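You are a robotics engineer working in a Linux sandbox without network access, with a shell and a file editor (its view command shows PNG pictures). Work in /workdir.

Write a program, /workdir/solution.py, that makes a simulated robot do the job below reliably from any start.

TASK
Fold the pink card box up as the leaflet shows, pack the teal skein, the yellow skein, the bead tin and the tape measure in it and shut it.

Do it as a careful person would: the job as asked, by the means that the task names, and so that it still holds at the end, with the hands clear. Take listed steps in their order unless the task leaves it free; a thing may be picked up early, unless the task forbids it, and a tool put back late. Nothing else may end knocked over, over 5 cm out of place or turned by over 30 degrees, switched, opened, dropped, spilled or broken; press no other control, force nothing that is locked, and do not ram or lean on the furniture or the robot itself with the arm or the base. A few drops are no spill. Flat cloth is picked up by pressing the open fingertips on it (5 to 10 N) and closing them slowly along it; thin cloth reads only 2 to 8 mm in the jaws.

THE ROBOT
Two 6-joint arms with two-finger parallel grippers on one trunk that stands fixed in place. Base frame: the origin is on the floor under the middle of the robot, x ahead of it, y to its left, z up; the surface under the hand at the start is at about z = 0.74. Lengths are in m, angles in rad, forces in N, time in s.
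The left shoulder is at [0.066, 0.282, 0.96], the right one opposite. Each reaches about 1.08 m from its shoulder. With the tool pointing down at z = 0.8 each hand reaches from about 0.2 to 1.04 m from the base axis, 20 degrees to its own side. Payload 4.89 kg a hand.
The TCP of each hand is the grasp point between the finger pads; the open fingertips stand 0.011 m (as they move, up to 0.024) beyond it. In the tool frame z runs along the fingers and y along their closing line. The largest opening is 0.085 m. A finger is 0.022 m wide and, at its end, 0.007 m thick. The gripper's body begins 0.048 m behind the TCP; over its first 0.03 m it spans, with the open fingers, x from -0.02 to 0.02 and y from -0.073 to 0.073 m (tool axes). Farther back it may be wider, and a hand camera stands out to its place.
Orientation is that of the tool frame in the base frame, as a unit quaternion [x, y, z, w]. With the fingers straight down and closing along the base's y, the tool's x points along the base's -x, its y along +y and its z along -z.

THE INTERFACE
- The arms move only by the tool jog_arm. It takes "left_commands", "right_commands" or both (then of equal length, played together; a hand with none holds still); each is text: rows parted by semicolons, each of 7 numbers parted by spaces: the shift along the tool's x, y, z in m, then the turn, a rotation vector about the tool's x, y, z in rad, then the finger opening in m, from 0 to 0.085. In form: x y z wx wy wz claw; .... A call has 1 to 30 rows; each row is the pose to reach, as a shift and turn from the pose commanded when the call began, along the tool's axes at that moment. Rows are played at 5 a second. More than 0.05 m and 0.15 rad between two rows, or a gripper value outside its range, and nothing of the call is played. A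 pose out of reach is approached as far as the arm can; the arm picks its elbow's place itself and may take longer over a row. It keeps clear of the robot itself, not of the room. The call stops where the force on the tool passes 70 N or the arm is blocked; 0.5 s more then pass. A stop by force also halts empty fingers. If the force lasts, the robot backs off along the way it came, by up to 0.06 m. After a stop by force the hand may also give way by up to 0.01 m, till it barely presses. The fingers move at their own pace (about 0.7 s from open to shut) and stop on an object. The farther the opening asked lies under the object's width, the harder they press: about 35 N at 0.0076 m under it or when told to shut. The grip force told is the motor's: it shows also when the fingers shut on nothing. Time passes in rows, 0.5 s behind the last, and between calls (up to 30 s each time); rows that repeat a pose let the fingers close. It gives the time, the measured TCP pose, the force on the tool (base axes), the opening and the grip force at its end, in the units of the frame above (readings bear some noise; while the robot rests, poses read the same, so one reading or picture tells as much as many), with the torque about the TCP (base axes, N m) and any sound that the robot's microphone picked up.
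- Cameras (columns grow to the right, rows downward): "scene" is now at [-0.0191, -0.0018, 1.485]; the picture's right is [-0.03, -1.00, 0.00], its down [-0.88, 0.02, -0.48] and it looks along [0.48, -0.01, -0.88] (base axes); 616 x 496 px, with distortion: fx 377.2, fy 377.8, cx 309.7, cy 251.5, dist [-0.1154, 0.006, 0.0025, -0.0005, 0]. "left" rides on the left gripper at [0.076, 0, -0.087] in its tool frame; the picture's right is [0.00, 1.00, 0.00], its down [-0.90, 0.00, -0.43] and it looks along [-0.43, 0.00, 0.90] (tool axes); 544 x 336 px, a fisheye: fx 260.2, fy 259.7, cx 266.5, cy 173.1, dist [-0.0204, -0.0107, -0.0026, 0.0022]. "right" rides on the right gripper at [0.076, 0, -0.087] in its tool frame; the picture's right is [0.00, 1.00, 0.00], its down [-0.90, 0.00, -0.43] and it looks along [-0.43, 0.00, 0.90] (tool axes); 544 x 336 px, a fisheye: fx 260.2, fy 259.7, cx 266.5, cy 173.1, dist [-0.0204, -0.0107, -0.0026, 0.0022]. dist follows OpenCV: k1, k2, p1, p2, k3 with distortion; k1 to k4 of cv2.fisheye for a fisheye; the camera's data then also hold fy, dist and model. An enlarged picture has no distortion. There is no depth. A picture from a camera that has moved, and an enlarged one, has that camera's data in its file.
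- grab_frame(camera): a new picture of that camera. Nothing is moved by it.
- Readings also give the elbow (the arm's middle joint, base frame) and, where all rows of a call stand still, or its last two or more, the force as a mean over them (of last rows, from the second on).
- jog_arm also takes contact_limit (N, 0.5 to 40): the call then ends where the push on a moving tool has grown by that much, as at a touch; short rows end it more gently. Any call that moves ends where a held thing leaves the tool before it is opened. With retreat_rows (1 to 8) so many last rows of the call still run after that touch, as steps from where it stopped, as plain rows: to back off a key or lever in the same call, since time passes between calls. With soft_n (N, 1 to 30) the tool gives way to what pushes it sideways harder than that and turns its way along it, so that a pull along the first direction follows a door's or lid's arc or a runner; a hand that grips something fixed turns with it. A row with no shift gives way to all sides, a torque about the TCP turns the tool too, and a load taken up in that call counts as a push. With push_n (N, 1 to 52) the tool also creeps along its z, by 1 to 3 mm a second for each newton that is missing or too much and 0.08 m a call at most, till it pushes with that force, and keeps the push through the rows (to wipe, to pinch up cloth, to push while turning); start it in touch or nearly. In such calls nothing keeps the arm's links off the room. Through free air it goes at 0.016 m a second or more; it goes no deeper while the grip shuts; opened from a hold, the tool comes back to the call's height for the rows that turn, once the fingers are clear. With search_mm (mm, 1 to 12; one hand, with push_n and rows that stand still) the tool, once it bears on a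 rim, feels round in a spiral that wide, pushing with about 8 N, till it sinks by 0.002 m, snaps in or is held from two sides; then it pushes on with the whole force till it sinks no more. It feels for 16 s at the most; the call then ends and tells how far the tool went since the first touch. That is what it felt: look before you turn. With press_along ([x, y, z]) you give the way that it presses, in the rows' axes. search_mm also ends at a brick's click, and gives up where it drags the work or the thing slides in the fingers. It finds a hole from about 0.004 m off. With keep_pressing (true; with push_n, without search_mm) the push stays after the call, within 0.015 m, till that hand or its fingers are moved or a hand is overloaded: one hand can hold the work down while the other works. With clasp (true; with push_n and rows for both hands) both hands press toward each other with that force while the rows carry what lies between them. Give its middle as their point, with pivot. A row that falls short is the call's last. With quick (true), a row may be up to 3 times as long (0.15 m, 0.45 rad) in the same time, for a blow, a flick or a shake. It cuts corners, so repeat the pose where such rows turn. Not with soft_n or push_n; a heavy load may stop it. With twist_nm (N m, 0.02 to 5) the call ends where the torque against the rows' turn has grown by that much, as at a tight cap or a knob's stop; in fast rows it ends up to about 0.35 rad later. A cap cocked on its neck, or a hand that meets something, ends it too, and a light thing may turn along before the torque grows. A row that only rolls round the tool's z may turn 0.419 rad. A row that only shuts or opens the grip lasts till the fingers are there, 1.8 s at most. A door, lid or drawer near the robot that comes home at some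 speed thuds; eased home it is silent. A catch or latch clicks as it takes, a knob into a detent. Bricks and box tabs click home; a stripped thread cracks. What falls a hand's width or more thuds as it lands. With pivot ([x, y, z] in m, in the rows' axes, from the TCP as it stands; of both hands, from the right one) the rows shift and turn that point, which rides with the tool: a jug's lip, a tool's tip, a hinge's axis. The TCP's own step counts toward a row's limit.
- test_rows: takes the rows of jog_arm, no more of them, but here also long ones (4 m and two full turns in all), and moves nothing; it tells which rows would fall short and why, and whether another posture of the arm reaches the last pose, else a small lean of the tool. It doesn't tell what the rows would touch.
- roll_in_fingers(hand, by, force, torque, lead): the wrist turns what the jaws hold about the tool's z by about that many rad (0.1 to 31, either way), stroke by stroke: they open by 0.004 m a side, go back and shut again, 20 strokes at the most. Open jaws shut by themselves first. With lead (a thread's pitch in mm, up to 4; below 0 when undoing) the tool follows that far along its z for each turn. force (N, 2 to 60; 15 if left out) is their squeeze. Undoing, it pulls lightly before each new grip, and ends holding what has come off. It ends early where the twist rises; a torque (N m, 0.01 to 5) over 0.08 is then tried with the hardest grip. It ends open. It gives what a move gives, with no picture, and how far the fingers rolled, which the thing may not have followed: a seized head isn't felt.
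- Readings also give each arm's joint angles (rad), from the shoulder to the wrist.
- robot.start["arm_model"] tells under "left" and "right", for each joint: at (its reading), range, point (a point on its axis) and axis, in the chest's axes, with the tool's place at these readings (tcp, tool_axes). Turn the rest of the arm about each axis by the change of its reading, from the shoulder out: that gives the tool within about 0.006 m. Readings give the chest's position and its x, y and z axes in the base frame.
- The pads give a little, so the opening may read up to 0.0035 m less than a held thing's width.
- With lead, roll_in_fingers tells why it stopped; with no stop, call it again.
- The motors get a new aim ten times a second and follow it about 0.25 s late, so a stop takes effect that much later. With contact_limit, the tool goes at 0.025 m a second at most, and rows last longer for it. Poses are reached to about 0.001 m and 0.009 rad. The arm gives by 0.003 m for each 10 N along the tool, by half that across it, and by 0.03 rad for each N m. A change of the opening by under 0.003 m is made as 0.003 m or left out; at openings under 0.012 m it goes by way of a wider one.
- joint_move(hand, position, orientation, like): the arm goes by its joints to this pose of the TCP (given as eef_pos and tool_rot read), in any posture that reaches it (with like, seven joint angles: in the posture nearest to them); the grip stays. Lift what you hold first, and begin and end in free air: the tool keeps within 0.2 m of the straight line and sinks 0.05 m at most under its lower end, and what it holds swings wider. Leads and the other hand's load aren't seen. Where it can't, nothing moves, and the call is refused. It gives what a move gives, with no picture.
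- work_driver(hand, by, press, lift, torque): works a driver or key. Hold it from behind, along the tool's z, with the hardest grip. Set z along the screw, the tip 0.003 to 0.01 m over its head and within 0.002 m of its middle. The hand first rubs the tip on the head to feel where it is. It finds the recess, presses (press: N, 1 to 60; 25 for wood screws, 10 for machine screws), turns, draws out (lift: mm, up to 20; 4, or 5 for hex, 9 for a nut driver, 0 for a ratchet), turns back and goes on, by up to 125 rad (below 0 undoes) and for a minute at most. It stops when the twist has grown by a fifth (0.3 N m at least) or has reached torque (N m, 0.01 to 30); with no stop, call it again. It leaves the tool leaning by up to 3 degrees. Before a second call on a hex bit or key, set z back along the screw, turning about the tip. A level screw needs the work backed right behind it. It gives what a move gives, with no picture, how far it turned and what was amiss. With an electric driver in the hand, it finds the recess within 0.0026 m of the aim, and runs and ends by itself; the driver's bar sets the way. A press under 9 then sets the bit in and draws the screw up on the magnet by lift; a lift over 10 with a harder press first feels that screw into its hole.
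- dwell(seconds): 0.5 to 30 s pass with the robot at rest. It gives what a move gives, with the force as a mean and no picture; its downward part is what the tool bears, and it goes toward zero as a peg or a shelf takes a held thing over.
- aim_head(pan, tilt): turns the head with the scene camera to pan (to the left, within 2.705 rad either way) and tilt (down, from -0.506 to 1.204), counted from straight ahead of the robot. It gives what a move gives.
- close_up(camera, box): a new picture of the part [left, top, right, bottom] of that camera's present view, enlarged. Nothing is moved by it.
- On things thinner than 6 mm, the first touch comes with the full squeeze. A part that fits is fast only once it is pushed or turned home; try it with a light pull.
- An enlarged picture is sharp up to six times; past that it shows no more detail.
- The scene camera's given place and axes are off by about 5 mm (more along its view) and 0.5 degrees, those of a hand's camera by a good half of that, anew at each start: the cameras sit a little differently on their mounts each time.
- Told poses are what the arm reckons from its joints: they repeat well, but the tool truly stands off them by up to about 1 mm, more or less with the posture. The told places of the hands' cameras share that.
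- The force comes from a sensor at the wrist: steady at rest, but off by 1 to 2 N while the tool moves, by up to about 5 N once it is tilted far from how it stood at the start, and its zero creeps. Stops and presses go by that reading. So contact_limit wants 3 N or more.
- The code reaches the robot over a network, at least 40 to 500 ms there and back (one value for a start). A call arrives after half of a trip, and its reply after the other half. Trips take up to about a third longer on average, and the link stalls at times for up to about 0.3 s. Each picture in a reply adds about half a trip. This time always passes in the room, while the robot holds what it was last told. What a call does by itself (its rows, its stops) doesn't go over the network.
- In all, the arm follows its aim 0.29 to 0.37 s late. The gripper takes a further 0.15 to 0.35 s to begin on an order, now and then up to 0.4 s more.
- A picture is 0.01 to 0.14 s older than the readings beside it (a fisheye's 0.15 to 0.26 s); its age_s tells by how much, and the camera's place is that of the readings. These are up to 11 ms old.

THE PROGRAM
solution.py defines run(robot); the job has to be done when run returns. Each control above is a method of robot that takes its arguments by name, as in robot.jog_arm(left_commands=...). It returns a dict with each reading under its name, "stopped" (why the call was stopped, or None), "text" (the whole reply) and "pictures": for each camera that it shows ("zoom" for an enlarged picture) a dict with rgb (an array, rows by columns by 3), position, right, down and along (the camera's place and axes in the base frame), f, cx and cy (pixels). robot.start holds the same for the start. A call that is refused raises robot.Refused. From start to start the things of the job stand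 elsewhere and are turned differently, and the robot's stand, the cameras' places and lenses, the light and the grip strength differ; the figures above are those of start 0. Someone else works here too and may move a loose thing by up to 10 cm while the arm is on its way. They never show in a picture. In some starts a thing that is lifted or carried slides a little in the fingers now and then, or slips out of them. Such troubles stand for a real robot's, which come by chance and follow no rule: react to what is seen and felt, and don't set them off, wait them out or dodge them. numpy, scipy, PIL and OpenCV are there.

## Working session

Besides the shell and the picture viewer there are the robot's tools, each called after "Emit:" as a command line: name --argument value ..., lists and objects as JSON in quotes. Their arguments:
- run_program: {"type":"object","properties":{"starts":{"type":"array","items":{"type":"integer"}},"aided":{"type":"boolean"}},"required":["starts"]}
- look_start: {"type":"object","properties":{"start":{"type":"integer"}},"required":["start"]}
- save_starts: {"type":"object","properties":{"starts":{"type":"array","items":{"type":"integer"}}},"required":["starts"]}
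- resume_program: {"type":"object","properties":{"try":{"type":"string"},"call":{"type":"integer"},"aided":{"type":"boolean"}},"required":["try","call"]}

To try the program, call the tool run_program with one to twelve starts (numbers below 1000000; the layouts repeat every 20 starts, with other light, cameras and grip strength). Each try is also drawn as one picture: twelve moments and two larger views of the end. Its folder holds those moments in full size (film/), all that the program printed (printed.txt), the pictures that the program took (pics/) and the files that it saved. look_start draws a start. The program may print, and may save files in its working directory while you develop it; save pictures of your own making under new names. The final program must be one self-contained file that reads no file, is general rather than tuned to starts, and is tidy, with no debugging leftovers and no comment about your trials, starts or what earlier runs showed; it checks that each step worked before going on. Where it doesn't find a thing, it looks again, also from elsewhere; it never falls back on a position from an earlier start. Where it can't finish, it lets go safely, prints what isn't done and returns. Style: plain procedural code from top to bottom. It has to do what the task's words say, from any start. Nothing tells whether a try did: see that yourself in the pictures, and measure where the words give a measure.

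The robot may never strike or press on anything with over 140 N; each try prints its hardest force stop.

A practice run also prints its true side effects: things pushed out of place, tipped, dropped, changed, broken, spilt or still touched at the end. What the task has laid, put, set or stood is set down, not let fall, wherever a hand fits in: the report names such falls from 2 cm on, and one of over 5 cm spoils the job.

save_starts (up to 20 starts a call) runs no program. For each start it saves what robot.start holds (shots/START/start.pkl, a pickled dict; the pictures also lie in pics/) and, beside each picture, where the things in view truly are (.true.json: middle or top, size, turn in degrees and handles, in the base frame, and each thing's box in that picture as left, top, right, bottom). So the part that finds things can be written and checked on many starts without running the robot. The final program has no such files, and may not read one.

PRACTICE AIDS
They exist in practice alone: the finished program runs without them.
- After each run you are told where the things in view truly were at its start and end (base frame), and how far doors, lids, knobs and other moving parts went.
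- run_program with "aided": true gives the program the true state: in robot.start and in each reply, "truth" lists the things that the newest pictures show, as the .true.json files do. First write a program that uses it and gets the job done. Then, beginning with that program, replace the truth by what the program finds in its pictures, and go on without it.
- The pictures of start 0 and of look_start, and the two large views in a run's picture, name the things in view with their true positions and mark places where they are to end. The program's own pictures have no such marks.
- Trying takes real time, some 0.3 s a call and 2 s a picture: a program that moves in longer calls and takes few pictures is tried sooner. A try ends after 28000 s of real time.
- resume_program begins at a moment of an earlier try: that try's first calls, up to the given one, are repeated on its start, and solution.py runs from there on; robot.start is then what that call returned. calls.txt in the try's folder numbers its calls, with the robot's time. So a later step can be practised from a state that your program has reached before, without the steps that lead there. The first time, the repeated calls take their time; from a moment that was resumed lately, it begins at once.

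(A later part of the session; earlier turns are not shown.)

```bash
cd /workdir; ls; wc -l src/*.py; cat dev/sab.py; cat dev/mk
```

```text
__pycache__
dev
pics
runs
shots
solution.py
src
start0
  122 src/p1_model.py
  230 src/p2_motion.py
  206 src/p3_vision.py
   81 src/p4_place.py
  345 src/p5_fold.py
  234 src/p6_pack.py
   83 src/p7_shut.py
   66 src/p9_run.py
 1367 total
# sabotage: drop each thing once at a chosen spot, and let the lid spring open once
_travel=travel; _SAB=dict(globals().get('_SABS',{'teal skein':(62,0,64),'yellow skein':(-100,0,60),'bead tin':(48,25,64),'tape measure':(12,-25,64)})); _cur={}
_pack=pack
def pack(name): _cur['name']=name; return _pack(name)
JOB=[(w,p,pack if s is _pack else s,a) for w,p,s,a in JOB]
def travel(goals,height,carrying=False):
    if carrying and height>66 and height<71.5 and _cur.get('name') in _SAB:
        p=_SAB.pop(_cur['name']); h,g=next(iter(goals.items())); t=in_box_frame(tip_of(g))
        _travel({h:shifted(g,np.array([p[0]-t[0],p[1]-t[1],0]))},height,carrying); a=S['aim'][h]
        move({h:[opened(a,a[2]+16)]*5}); move({h:[a]*5}); print('DROP',_cur['name'])
    return _travel(goals,height,carrying)
_on_flap=on_flap
def on_flap(side,swing,flap,gap=0):
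    if swing==142 and not _cur.get('lid'): _cur['lid']=1; raise Failed('sabotage')
    return _on_flap(side,swing,flap,gap)
#!/usr/bin/env python3
"""dev/mk [final] [to=N] [from=RUNDIR:N] [extra hook names]"""
import sys,glob,os,base64,zlib,pickle,py_compile
os.chdir('/workdir'); src=''.join(open(f).read() for f in sorted(glob.glob('src/p*.py')))
args=sys.argv[1:]
if 'final' in args: src=''.join(l for l in src.splitlines(True) if '#DEV' not in l)
else:
    src+=open('dev/hook.py').read()
    for a in args:
        if a.startswith('to='): src+=f'_TO={a[3:]}\n'
        elif a.startswith('from='):
            r,i=a[5:].split(':'); d=glob.glob(f'runs/{r}*')[0]; b=open(f'{d}/state{int(i):02d}.pkl','rb').read()
            src+=f'_FROM={i}\n_STATE="{base64.b64encode(zlib.compress(b)).decode()}"\n'; print('resume',d,'call',pickle.loads(b)[2])
        else: src+=open(f'dev/{a}.py').read()
open('solution.py','w').write(src); py_compile.compile('solution.py',doraise=True)
```

```bash
cd /workdir; cat src/p1_model.py src/p2_motion.py
```

```text
"""Fold the pink card box as its leaflet shows, pack the kit into it and shut it.

Lengths are in mm, angles in degrees and forces in N. The box frame has its origin on
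the table under the middle of the base, Y toward the lid, X to the right as seen from
the front wall and Z up. A panel's angle is 0 when flat and 90 when folded square.
"""
import itertools
import re

import cv2
import numpy as np
from scipy import ndimage, sparse
from scipy.sparse.csgraph import dijkstra
from scipy.spatial.transform import Rotation

HANDS = ("left", "right")
SIGN = {"left": -1, "right": 1}
SIDE = {-1: "left", 1: "right"}
UP = np.array([0.0, 0.0, 1.0])

S = {}      # the robot, its last readings, the hands' aims and the map of the table
FIT = {}    # all that is fitted to pictures: the box's pose and angles, the cameras' errors


class Failed(Exception):
    """A step went wrong."""


def unit(vector):
    return np.asarray(vector, float) / np.linalg.norm(vector)


def heading(azimuth):
    return np.array([np.cos(np.radians(azimuth)), np.sin(np.radians(azimuth)), 0.0])


def turned(axis, angle):
    return Rotation.from_rotvec(np.asarray(axis) * np.radians(angle)).as_matrix()


def wrapped(angle):
    return (angle + 180) % 360 - 180


def rectangle(x0, x1, y0, y1):
    return [(x0, y0), (x1, y0), (x1, y1), (x0, y1)]


# ---------------------------------------------------------------- the box

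def panel_table():
    """name: (parent, point on the crease, azimuth away from it, outline on the flat blank).

    The first edge of each outline is the panel's crease.
    """
    panels = {
        "base": (None, (0, 0), 0, rectangle(-81.5, 81.5, -61.5, 61.5)),
        "front": ("base", (0, -61.5), 270, rectangle(-83, 83, -61.5, -109.4)),
        "top": ("front", (0, -109.4), 270, rectangle(-79, 79, -109.4, -116.7)),
        "inner": ("top", (0, -116.7), 270, [(-79, -116.7), (79, -116.7), (76, -162.5), (-76, -162.5)]),
        "back": ("base", (0, 61.5), 90, rectangle(-81.5, 81.5, 61.5, 109.3)),
        "lid": ("back", (0, 109.3), 90, rectangle(-78, 78, 109.3, 222.4)),
        "flap": ("lid", (0, 222.4), 90, [(-72, 222.4), (72, 222.4), (61, 262.5), (-61, 262.5)]),
    }
    for hand, s in SIGN.items():
        half = {
            " side": ("base", (81.5, 0), 90 - 90 * s, [(81.5, -59), (81.5, 59), (130, 59), (130, -59)]),
            " front ear": (hand + " side", (0, -58), 270,
                           [(84, -58), (128.5, -58), (128.5, -98), (118.5, -118), (84, -118)]),
            " back ear": (hand + " side", (0, 58), 90,
                          [(84, 58), (128.5, 58), (128.5, 94), (118.5, 114), (84, 114)]),
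            " wing": ("lid", (77, 0), 90 - 90 * s,
                      [(77, 116), (77, 215.5), (117.3, 201), (117.3, 160), (108.5, 142), (97, 127.5)]),
            " tab": ("inner", (0, -162.5), 270, rectangle(28, 61.5, -162.5, -165.5)),
        }
        for name, (parent, (x, y), azimuth, outline) in half.items():
            panels[hand + name] = (parent, (s * x, y), azimuth, [(s * a, b) for a, b in outline])
    return panels


PANELS = panel_table()
HALF_CARD = 1.5


def box_frame(fit=FIT):
    return np.array([fit["x"], fit["y"], fit["z"]]), turned(UP, fit["yaw"])


def in_world(point):
    origin, axes = box_frame()
    return origin + axes @ point


def panel_frames(fit):
    """Where each panel's middle plane is: name -> (origin, axes) of its flat coordinates."""
    origin, axes = box_frame(fit)
    frames = {None: (origin + UP * HALF_CARD, axes)}
    for name, (parent, crease, azimuth, _) in PANELS.items():
        origin, axes = frames[parent]
        fold = turned(heading(azimuth - 90), fit[name])
        crease = np.array([*crease, 0.0])
        frames[name] = (origin + axes @ (crease - fold @ crease), axes @ fold)
    return frames


def box_faces(fit):
    """The card's surfaces as (corners, outward normal, is pink); cut edges are not pink."""
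    frames, faces = panel_frames(fit), []
    for name, (parent, _, _, outline) in PANELS.items():
        origin, axes = frames[name]
        corners = origin + np.array(outline, float) @ axes[:, :2].T
        for normal, before in ((side * axes[:, 2], side * frames[parent][1][:, 2]) for side in (1, -1)):
            faces.append((corners + HALF_CARD * normal, normal, True))
            if parent:
                crease = np.vstack([corners[:2] + HALF_CARD * normal, corners[1::-1] + HALF_CARD * before])
                faces.append((crease, normal + before, True))
        if name.endswith((" ear", " side", " wing")):
            edge = corners[1:3] if name.endswith(" ear") else corners[2:4]
            lift = HALF_CARD * axes[:, 2]
            faces.append((np.vstack([edge + lift, edge[::-1] - lift]), edge.mean(0) - corners.mean(0), False))
    return faces


# ---------------------------------------------------------------- moving the hands
# A pose is (TCP position, tool axes as columns, finger opening) in the robot's frame.

STIFFNESS = 2.6     # N per mm that a fingertip gives
WRIST_RANGE = 168   # how far the last joint may turn either way
NEAREST = 285       # how near the wrist comes to the arm's foot, with the fingers pointing down
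FARTHEST = 895      # and how far from it
HAND_POINTS = np.array([(0, 0, 0), (0, 45, -65), (0, -45, -65), (76, 0, -100), (-35, 0, -105),
                        (0, 0, -130), (0, 0, -185), (0, 0, -240)])


def call(name, **arguments):
    reply = getattr(S["robot"], name)(**arguments)
    if "left_eef_pos" in reply:
        S["reading"] = reply
    S["clicks"] += sum(line.count("click") for line in reply["text"].splitlines() if "heard" in line)
    return reply


def measured(hand):
    reading = S["reading"]
    return (1000 * np.array(reading[hand + "_eef_pos"]),
            Rotation.from_quat(reading[hand + "_tool_rot"]).as_matrix(),
            float(np.clip(1000 * reading[hand + "_width"], 0, 85)))


def force(hand):
    """The force on the hand, in the box frame."""
    return box_frame()[1].T @ (S["reading"][hand + "_ft_force"] - S["tare"][hand])


def tip_depth(opening):
    """How far the fingertips stand beyond the TCP."""
    return np.sqrt(57.5 ** 2 - (opening / 2 - 5.7) ** 2) - 33


def tip_of(pose):
    return pose[0] + pose[1][:, 2] * tip_depth(pose[2])


def tool_axes(fingers, camera):
    z = unit(fingers)
    x = unit(camera - z * np.dot(camera, z))
    return np.column_stack([x, np.cross(z, x), z])


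def leaning(angle, azimuth):
    """Where the fingers point when the hand leans from the vertical toward the azimuth."""
    return -heading(azimuth) * np.sin(np.radians(angle)) - UP * np.cos(np.radians(angle))


def world_pose(tip, fingers, camera, opening=0.0):
    """The pose with the fingertips' middle at tip and the camera on the given side."""
    axes = tool_axes(fingers, camera)
    return tip - axes[:, 2] * tip_depth(opening), axes, opening


def box_pose(tip, fingers, camera, opening=0.0):
    """The same, given in the box frame."""
    axes = box_frame()[1]
    return world_pose(in_world(tip), axes @ fingers, axes @ camera, opening)


def panel_pose(fit, panel, tip, fingers, camera, opening):
    """The same, given on the flat blank and folded along with the panel."""
    origin, axes = panel_frames(fit)[panel]
    return world_pose(origin + axes @ tip, axes @ fingers, axes @ camera, opening)


def edge_pose(point, azimuth, lean, opening=0.0, spin=0):
    """Leaning toward the azimuth, the fingertips' inner edge at the point, the camera spun away from outside."""
    outward = heading(azimuth) * np.cos(np.radians(lean)) - UP * np.sin(np.radians(lean))
    return box_pose(point + 11 * outward, leaning(lean, azimuth), heading(azimuth + spin), opening)


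def shifted(pose, offset):
    """The pose moved by an offset in the box frame."""
    return pose[0] + box_frame()[1] @ offset, pose[1], pose[2]


def opened(pose, opening):
    return pose[0], pose[1], opening


def raised(pose, height):
    """The pose with its fingertips at least so high over the table."""
    return shifted(pose, UP * max(0, FIT["z"] + height - tip_of(pose)[2]))


def arm_foot(hand):
    return np.array([60.0, -420.0 * SIGN[hand]])


def wrist_of(position, fingers):
    return (position - 242 * fingers)[:2]


def reach_of(hand, pose):
    return np.linalg.norm(wrist_of(pose[0], pose[1][:, 2]) - arm_foot(hand))


def wrist_middle(hand, position, fingers):
    """The tool's axes when the last joint is in the middle of its range."""
    x, y = wrist_of(position, fingers) - arm_foot(hand)
    azimuth = np.degrees(np.arctan2(y, x) - SIGN[hand] * np.arcsin(min(1, 134 / np.hypot(x, y))))
    return tool_axes(fingers, np.cross(heading(azimuth + 90), fingers))


def wrist_angle(hand, pose):
    x = wrist_middle(hand, pose[0], pose[1][:, 2]).T @ pose[1][:, 0]
    return np.degrees(np.arctan2(x[1], x[0]))


def route(hand, goal, swerve):
    """Poses from the hand's aim to the goal that swerve to its own side and keep the last joint off its stops."""
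    start, poses = S["aim"][hand], []
    first, last = wrist_angle(hand, start), wrist_angle(hand, goal)
    for share in np.linspace(0, 1, 11):
        position = start[0] + share * (goal[0] - start[0]) - heading(90) * SIGN[hand] * swerve * np.sin(np.pi * share)
        fingers = unit(start[1][:, 2] + share * (goal[1][:, 2] - start[1][:, 2]))
        axes = wrist_middle(hand, position, fingers) @ turned(UP, first + share * (last - first))
        poses.append((position, axes, start[2] + min(1, 2 * share) * (goal[2] - start[2])))
    return poses


def hand_gap(poses):
    left, right = (position + HAND_POINTS @ axes.T for position, axes, _ in poses)
    return np.linalg.norm(left[:, None] - right, axis=2).min()


def in_steps(paths, step, turn):
    """Equally long lists of poses for the hands, no more than step and turn apart."""
    rows, last = {hand: [] for hand in paths}, {hand: S["aim"][hand] for hand in paths}
    for i in range(max(map(len, paths.values()))):
        goals = {hand: path[min(i, len(path) - 1)] for hand, path in paths.items()}
        turns = {hand: Rotation.from_matrix(last[hand][1].T @ goals[hand][1]).as_rotvec(degrees=True)
                 for hand in paths}
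        count = max(max(np.linalg.norm(goals[hand][0] - last[hand][0]) / step,
                        np.linalg.norm(turns[hand]) / turn, 1) for hand in paths)
        for share in np.linspace(0, 1, int(np.ceil(count)) + 1)[1:]:
            for hand in paths:
                (position, axes, opening), goal = last[hand], goals[hand]
                rows[hand].append((position + share * (goal[0] - position), axes @ turned(turns[hand], share),
                                   opening + share * (goal[2] - opening)))
        last = goals
    return rows


def row_text(hand, poses):
    origin, axes, _ = S["aim"][hand]
    rows = [(*axes.T @ (position - origin) / 1000, *Rotation.from_matrix(axes.T @ turn).as_rotvec(),
             np.clip(opening, 0, 85) / 1000) for position, turn, opening in poses]
    return "; ".join(" ".join(f"{value:.5f}" for value in row) for row in rows)


def take_stock(hands):
    """Count further moves from where these hands really are."""
    for hand in hands:
        S["aim"][hand] = opened(measured(hand), S["aim"][hand][2])


def move(paths, step=30, turn=7.5, carrying=False, **options):
    """Lead the hands together through their lists of poses; True if a touch ended it early."""
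    for _ in range(20):
        rows, aims = in_steps(paths, step, turn), dict(S["aim"])
        stopped = call("jog_arm", **{hand + "_commands": row_text(hand, poses[:30]) for hand, poses in rows.items()},
                       **options)["stopped"]
        if not stopped:
            S["aim"].update({hand: poses[:30][-1] for hand, poses in rows.items()})
            paths = {hand: poses[30:] for hand, poses in rows.items() if poses[30:]}
            if not paths:
                return False
            continue
        done = int(re.match(r"\D*(\d*)", stopped).group(1) or 1)
        S["aim"].update({hand: poses[:done][-1] for hand, poses in rows.items()})
        take_stock(HANDS)
        if "left the tool" not in stopped and "contact_limit" in options:
            return True
        if "left the tool" not in stopped or carrying:
            raise Failed(stopped)
        # The fingertips merely came off the card. Go on, and give the other hand its aim back.
        paths = {hand: rows[hand][done:] or rows[hand][-1:] if hand in rows else [aims[hand]] for hand in HANDS}
    raise Failed("the arm keeps stopping")


def wait(seconds):
    stopped = call("dwell", seconds=seconds)["stopped"]
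    if stopped:
        take_stock(HANDS)
        raise Failed(stopped)


def check_arrival(goals):
    take_stock(goals)
    for hand, goal in goals.items():
        if np.linalg.norm(S["aim"][hand][0] - goal[0]) > 8:
            raise Failed(f"the {hand} hand did not reach its place")


def travel(goals, height, carrying=False):
    """Take the hands up to the height, across and down to their goals."""
    lifts = {hand: [raised(S["aim"][hand], height)] for hand in goals}
    if any(lift[0][0][2] > S["aim"][hand][0][2] + 2 for hand, lift in lifts.items()):
        move(lifts, carrying=carrying)
    for swerve in range(0, 161, 40):
        routes = {hand: route(hand, raised(goal, height), swerve) for hand, goal in goals.items()}
        gaps = [hand_gap(poses) for poses in zip(*(routes.get(hand, [S["aim"][hand]] * 11) for hand in HANDS))]
        if min(gaps) >= min(95, gaps[0] - 2, gaps[-1] - 2):
            break
    wide = any(abs(wrist_angle(hand, goal) - wrist_angle(hand, S["aim"][hand])) > 140 for hand, goal in goals.items())
    if wide:
        move({hand: poses[1:6] for hand, poses in routes.items()}, step=40, carrying=carrying)
    move({hand: routes[hand][6 if wide else 1:] + [goal] * 3 for hand, goal in goals.items()}, step=40, carrying=carrying)
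    check_arrival(goals)


def hover():
    """A height at which the fingertips pass over the box."""
    return max(70, box_corners()[:, 2].max() - FIT["z"] + 25)


def rise(*hands):
    move({hand: [raised(S["aim"][hand], hover())] for hand in hands}, step=20)


def park(*hands):
    """Take the hands high up to their own sides, out of the head camera's view of the work."""
    travel({hand: world_pose(np.array([470, -290 * SIGN[hand], FIT["z"] + 320]), -UP, heading(180), 50)
            for hand in hands}, hover())
```

```bash
cd /workdir; cat src/p3_vision.py src/p4_place.py
```

```text
# ---------------------------------------------------------------- seeing
# A view is an undistorted picture with its camera's data and its colours sorted out.

CELL = 5                                    # of the map of the table
MAP_X = np.arange(50, 1200, CELL)
MAP_Y = np.arange(-650, 651, CELL)
POSE = ["x", "y", "yaw"]
CAMERA_ERRORS = {(camera, number): doubt * (1 if number < 3 else 0.1)       # three shifts, three turns
                 for camera, doubt in (("scene", 5), ("left", 3), ("right", 3)) for number in range(6)}


def colours(rgb):
    """Two hues that hardly change with the light: green to magenta, and blue to red."""
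    red, green, blue = np.log(cv2.GaussianBlur(rgb.astype("f4"), (0, 0), 0.8) + 4).transpose(2, 0, 1)
    return (red + blue) / 2 - green, (red - blue) / 2


def disc(radius):
    return cv2.getStructuringElement(cv2.MORPH_ELLIPSE, (2 * int(round(radius)) + 1,) * 2)


def sort_colours(view, target):
    """Mark card and table; whatever else is more than a thin line counts as unknown."""
    view["scale"] = view["f"] / np.linalg.norm(target - view["position"])
    magenta, warm = colours(view["rgb"])
    bright = cv2.GaussianBlur(view["rgb"], (0, 0), 0.8).max(2)
    usual = (warm > -0.08) & (warm < 0.33)
    green = usual & (magenta + warm / 4 < -0.055) & (magenta > -0.25) & (bright < 245)
    pink = np.clip((magenta - 0.04) / 0.06, 0, 1) * usual
    view["green"], view["card"] = green, largest_patch(pink > 0.5)
    # The hands and arms reflect the colours round them, but dimmer and paler.
    level, tint = (np.median(image[green]) if green.any() else 0 for image in (bright, magenta))
    view["table"] = green & (bright > 0.5 * level) & (magenta < 0.72 * tint)
    view["pink"] = (pink * (bright > 0.45 * level)).astype("f4")
    other = ((view["pink"] < 0.5) & ~view["table"]).astype("u1")
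    other = cv2.morphologyEx(other, cv2.MORPH_OPEN, disc(max(2, 3 * view["scale"])))
    view["known"] = 1 - cv2.dilate(other, disc(3)).astype("f4")
    return view


def camera_axes(picture):
    return np.column_stack([picture[axis] for axis in ("right", "down", "along")])


def take_view(camera, box, target):
    picture = call("close_up", camera=camera, box=[int(edge) for edge in box])["pictures"]["zoom"]
    view = {"camera": camera, "rgb": picture["rgb"], "f": picture["f"], "centre": (picture["cx"], picture["cy"]),
            "position": 1000 * np.array(picture["position"]), "axes": camera_axes(picture),
            "mount": np.eye(3) if camera == "scene" else measured(camera)[1]}
    return sort_colours(view, target)


def scene_view(points=None):
    """The head camera's picture of these points, or all that it sees."""
    picture = S["first"]["scene"]
    size = np.array(picture["rgb"].shape[1::-1])
    if points is None:
        return take_view("scene", [0, 0, *size], np.array([550, 0, FIT["z"]]))
    lens = np.array([[picture["f"], 0, picture["cx"]], [0, picture["f"], picture["cy"]], [0, 0, 1]])
    rays = (points / 1000 - picture["position"]) @ camera_axes(picture)
    pixels = cv2.projectPoints(rays, np.zeros(3), np.zeros(3), lens, np.array(picture["dist"]))[0][:, 0]
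    low, high = np.clip(pixels.min(0) - 12, 0, size - 40), np.clip(pixels.max(0) + 12, 40, size)
    return take_view("scene", [*low, *high], points.mean(0))


def hand_view(hand, target):
    height, width = S["first"][hand]["rgb"].shape[:2]
    return take_view(hand, [0.12 * width, 0, 0.86 * width, height], target)


def camera_place(view, fit):
    """The camera's position and axes, corrected by the errors of its mount."""
    error, mount = np.array([fit[view["camera"], i] for i in range(6)]), view["mount"]
    return view["position"] + mount @ error[:3], turned(mount @ error[3:], 1) @ view["axes"]


def project(view, points, fit=FIT):
    position, axes = camera_place(view, fit)
    rays = (points - position) @ axes
    return view["f"] * rays[..., :2] / np.maximum(rays[..., 2:], 10) + view["centre"]


def from_above(view, image, xs, ys, height):
    """The image as it lies on a level plane: rows along the robot's x, columns along its y."""
    points = np.stack(np.broadcast_arrays(xs[:, None], ys[None], FIT["z"] + height), -1)
    return cv2.remap(image.astype("f4"), project(view, points).astype("f4"), None, cv2.INTER_LINEAR)


def drawn(view, fit):
    """How pink the view would be with the box as in fit."""
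    position, axes = camera_place(view, fit)
    height, width = view["pink"].shape
    image = np.zeros((2 * height, 2 * width), "u1")
    for corners, normal, pink in sorted(box_faces(fit), key=lambda face: face[0][:, 2].mean()):
        if normal @ (position - corners[0]) > 0:
            rays = (corners - position) @ axes
            pixels = view["f"] * rays[:, :2] / np.maximum(rays[:, 2:], 10) + view["centre"]
            cv2.fillConvexPoly(image, np.round(32 * pixels + 8).astype("i4"), 255 * pink, cv2.LINE_8, 4)
    return cv2.resize(image, (width, height), interpolation=cv2.INTER_AREA).astype("f4") / 255


def softened(view, image, blur):
    """The known part of the image, blurred by so many mm and thinned out."""
    size = max(1.0, blur * view["scale"])
    every = int(size)
    return cv2.GaussianBlur(image * view["known"], (0, 0), size)[::every, ::every].ravel() * every


def slope(view, key, blur):
    """How the softened drawing changes with one entry of FIT."""
    camera, number = key if isinstance(key, tuple) else (view["camera"], 0)
    if camera != view["camera"]:
        return 0 * softened(view, view["pink"], blur)
    step = blur * (0.06 if number > 2 and camera == "scene" else 0.2 if number > 2 or key == "yaw" else 0.5)
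    before, after = (drawn(view, {**FIT, key: FIT[key] + way * step}) for way in (-1, 1))
    return softened(view, after - before, blur) / (2 * step)


def refine(views, keys, blurs=(6, 3, 1.2), doubts=None):
    """Adjust these entries of FIT till the drawn box matches the views, from coarse to fine.

    doubts says for some keys how far they can be off their present values.
    """
    prior = np.array([FIT[key] for key in keys])
    weight = 10 * np.array([(doubts or {}).get(key, 300.0) for key in keys]) ** -2
    for blur in blurs:
        slopes = [np.column_stack([slope(view, key, blur) for key in keys]) for view in views]
        for _ in range(4):
            normal, pull = np.diag(weight), weight * (prior - [FIT[key] for key in keys])
            for view, jacobian in zip(views, slopes):
                normal = normal + jacobian.T @ jacobian
                pull = pull + jacobian.T @ softened(view, view["pink"] - drawn(view, FIT), blur)
            for key, change in zip(keys, np.linalg.solve(normal, pull)):
                FIT[key] += change


def scan(views, panels):
    """Set the panels to the angles, out of all, that match the views best."""
    def misfit(angles):
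        fit = {**FIT, **dict(zip(panels, angles))}
        return sum(np.sum(softened(view, view["pink"] - drawn(view, fit), 2) ** 2) for view in views)
    choices = [[FIT[panel], *range(0, 120, 6 * len(panels))] for panel in panels]
    FIT.update(zip(panels, min(itertools.product(*choices), key=misfit)))


def check_match(views):
    """Fail if bare table shows where the box is taken to be."""
    for view in views:
        bare = ((drawn(view, FIT) > 0.5) & view["table"]).astype("u1")
        area = cv2.erode(bare, disc(3 * view["scale"])).sum() / view["scale"] ** 2
        S["match"] = np.maximum(S.get("match", [0]), area)  #DEV
        if area > 250:
            raise Failed("the box does not look as it should")


def largest_patch(mask):
    labels = ndimage.label(mask)[0]
    return labels == 1 + np.bincount(labels.ravel(), minlength=2)[1:].argmax()


def search_box(view, turn):
    """Find the box anywhere on the table, folded as in FIT and turned from there by no more than turn."""
    evidence = from_above(view, view["pink"] - view["table"], MAP_X, MAP_Y, 3)
    near, best = np.arange(-300, 301, CELL), (-np.inf,)
    for yaw in wrapped(FIT["yaw"] + np.arange(-turn, turn, 4)):
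        shape = from_above(view, drawn(view, {**FIT, "yaw": yaw}), FIT["x"] + near, FIT["y"] + near, 3)
        shape = 1.5 * shape - 0.5 * cv2.dilate(shape, disc(4))
        scores = cv2.filter2D(evidence, -1, shape, borderType=cv2.BORDER_CONSTANT)
        row, column = np.unravel_index(scores.argmax(), scores.shape)
        best = max(best, (scores.max(), float(MAP_X[row]), float(MAP_Y[column]), float(yaw)))
    FIT.update(zip(POSE, best[1:]))
    refine([view], POSE, (12, 6))
    if np.sum(view["card"] * drawn(view, FIT)) < 0.7 * view["card"].sum():
        raise Failed("the box is not to be found")


def box_corners():
    return np.vstack([corners for corners, _, _ in box_faces(FIT)])


def expect(angles):
    """Note where these panels should come to rest; the next look measures them anew."""
    FIT.update(angles)
    S["unsure"] += [panel for panel in angles if panel not in S["unsure"]]


def look():
    """Fit the box to new pictures."""
    corners, before = box_corners(), [FIT[key] for key in POSE]
    views = [scene_view(corners)]
    for hand in HANDS:
        tip = tip_of(measured(hand))
        if np.linalg.norm(corners - tip, axis=1).min() < 170:
            view = hand_view(hand, np.array([*tip[:2], FIT["z"] + 20]))
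            if ((corners - view["position"]) @ view["axes"][:, 2]).min() > 10:
                views.append(view)
    scan(views, S["unsure"])
    # Till the front wall is locked, folding one panel may shift the others.
    loose = [panel for panel in PANELS if panel in S["unsure"] or (FIT[panel] > 3 and not S["locked"])]
    refine(views, POSE + loose, (6, 2.5, 1.2), dict.fromkeys(loose, 2.5))
    S["views"] = views  #DEV
    check_match(views)
    if np.linalg.norm(np.subtract([FIT[key] for key in POSE], before) * [1, 1, 3]) > 25:
        raise Failed("the box has been moved")
    S["unsure"] = []


# ---------------------------------------------------------------- choosing where to work
# A place is what a stage of the work needs round the box, in the box frame: bare table for
# the fingers, free room and the outline within which the wrists move; and the base's least x.

PLACES = {
    "tray": {"table": [rectangle(-170, 170, -33, 33), rectangle(-135, 135, -120, 120), rectangle(-30, 30, -193, 0)],
             "room": [], "nearest": 375,
             "wrists": [(0, 158), (197, -58), (154, -146), (-154, -146), (-197, -58)]},
    "lid": {"table": [rectangle(-157, 157, 155, 205), rectangle(-33, 33, -30, 303)],
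            "room": [], "nearest": 310,
            "wrists": [(0, 325), (170, 170), (-170, 170)]},
    "shut": {"table": [rectangle(-85, 85, -62, 62)],
             "room": [rectangle(-85, 85, 0, 235), rectangle(-125, 125, 90, 190)], "nearest": 375,
             "wrists": [(0, 307), (197, -58), (95, -215), (-95, -215), (-197, -58)]},
}
YAWS = np.arange(-180, 180, 5)


def chart_table(view):
    """Note the table's front edge and, for each cell, the distance to the nearest obstacle."""
    plain = view["green"] | view["card"] | (drawn(view, FIT) > 0.5)
    table, plain = (from_above(view, mask, MAP_X, MAP_Y, 0) for mask in (view["table"], plain))
    S["edge"] = MAP_X[np.argmax(table[:, abs(MAP_Y) < 450].mean(1) > 0.25)]
    plain[MAP_X < S["edge"] + 20] = 1
    blocked = cv2.morphologyEx((cv2.GaussianBlur(plain, (0, 0), 0.8) < 0.4).astype("u1"), cv2.MORPH_OPEN, disc(2))
    clear = largest_patch(blocked == 0)
    S["room"] = CELL * (ndimage.distance_transform_edt(clear) - ndimage.distance_transform_edt(~clear)).astype("f4")
    S["ends"] = MAP_Y[np.flatnonzero(clear[MAP_X > S["edge"] + 40].sum(0) > 20)[[0, -1]]]


def least_under(chart, outlines):
    """For each pose of the box (x and y in steps of two cells, yaw), the chart's least value on the outlines."""
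    layers = []
    for yaw in YAWS:
        stencil = np.zeros((141, 141), "u1")
        for outline in outlines:
            cells = np.array(outline, float) @ turned(UP, yaw)[:2, :2].T / CELL + 70
            cv2.polylines(stencil, [np.round(cells[:, ::-1]).astype("i4")], True, 1)
        layers.append(cv2.erode(chart, stencil, borderType=cv2.BORDER_REPLICATE)[::2, ::2])
    return np.stack(layers, -1)


def footprint():
    """The outlines, in the box frame, of the panels that are low enough to meet something."""
    faces = box_faces({**FIT, "x": 0, "y": 0, "z": 0, "yaw": 0})
    return [corners[:, :2] for corners, _, _ in faces if corners[:, 2].min() < 30]


def plan_slide(place):
    """Poses (x, y, yaw) that take the box round the obstacles to the place; none if it is there."""
    x, y, yaw = np.meshgrid(MAP_X[::2], MAP_Y[::2], YAWS, indexing="ij")
    needs, clearance = PLACES[place], least_under(S["room"], footprint())
    reach = np.hypot(MAP_X[:, None] - arm_foot("left")[0], abs(MAP_Y) - arm_foot("left")[1]).astype("f4")
    margin = np.minimum.reduce([
        least_under(np.minimum(S["room"], (MAP_X[:, None] - S["edge"]).astype("f4")), needs["table"]),
        least_under(S["room"], needs["room"] + footprint()),
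        least_under(np.minimum(reach - NEAREST, FARTHEST - reach), [needs["wrists"]]),
        x - needs["nearest"], 160 - abs(y), 50 - 4 * abs(wrapped(yaw + 90))])
    start = (abs(x[:, 0, 0] - FIT["x"]).argmin(), abs(y[0, :, 0] - FIT["y"]).argmin(),
             abs(wrapped(YAWS - FIT["yaw"])).argmin())
    if margin[start] >= min(5, margin.max() - 5):
        return []
    overhang = S["edge"] + 50 - (x - 40 * np.sin(np.radians(yaw)))
    toll = 1 + np.exp(np.minimum(np.maximum(20 - clearance, overhang), 90) / 6)
    index = np.arange(x.size).reshape(x.shape)
    pairs = np.hstack([np.stack([a.ravel(), b.ravel()]) for a, b in (
        (index[1:], index[:-1]), (index[:, 1:], index[:, :-1]), (index, np.roll(index, 1, 2)))])
    graph = sparse.csr_matrix((toll.ravel()[pairs].sum(0), pairs), (x.size, x.size))
    costs, before = dijkstra(graph, directed=False, indices=index[start], return_predecessors=True)
    worth = np.minimum(margin, 25) - 0.2 * abs(wrapped(yaw + 90)) - 0.02 * abs(y)
    nodes = [(worth.ravel() - np.log1p(costs)).argmax()]
    while before[nodes[0]] >= 0:
        nodes.insert(0, before[nodes[0]])
    path = np.column_stack([x.ravel()[nodes], y.ravel()[nodes], yaw.ravel()[nodes]]).astype(float)
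    S["debug"] = (margin.ravel()[nodes[-1]], clearance.ravel()[nodes].min(), clearance[start], margin[start])  #DEV
    path[0] = [FIT[key] for key in POSE]
    path[:, 2] = np.unwrap(path[:, 2], period=360)
    path[1:-1] = ndimage.uniform_filter1d(path, 3, axis=0)[1:-1]
    return list(path[1:])
```

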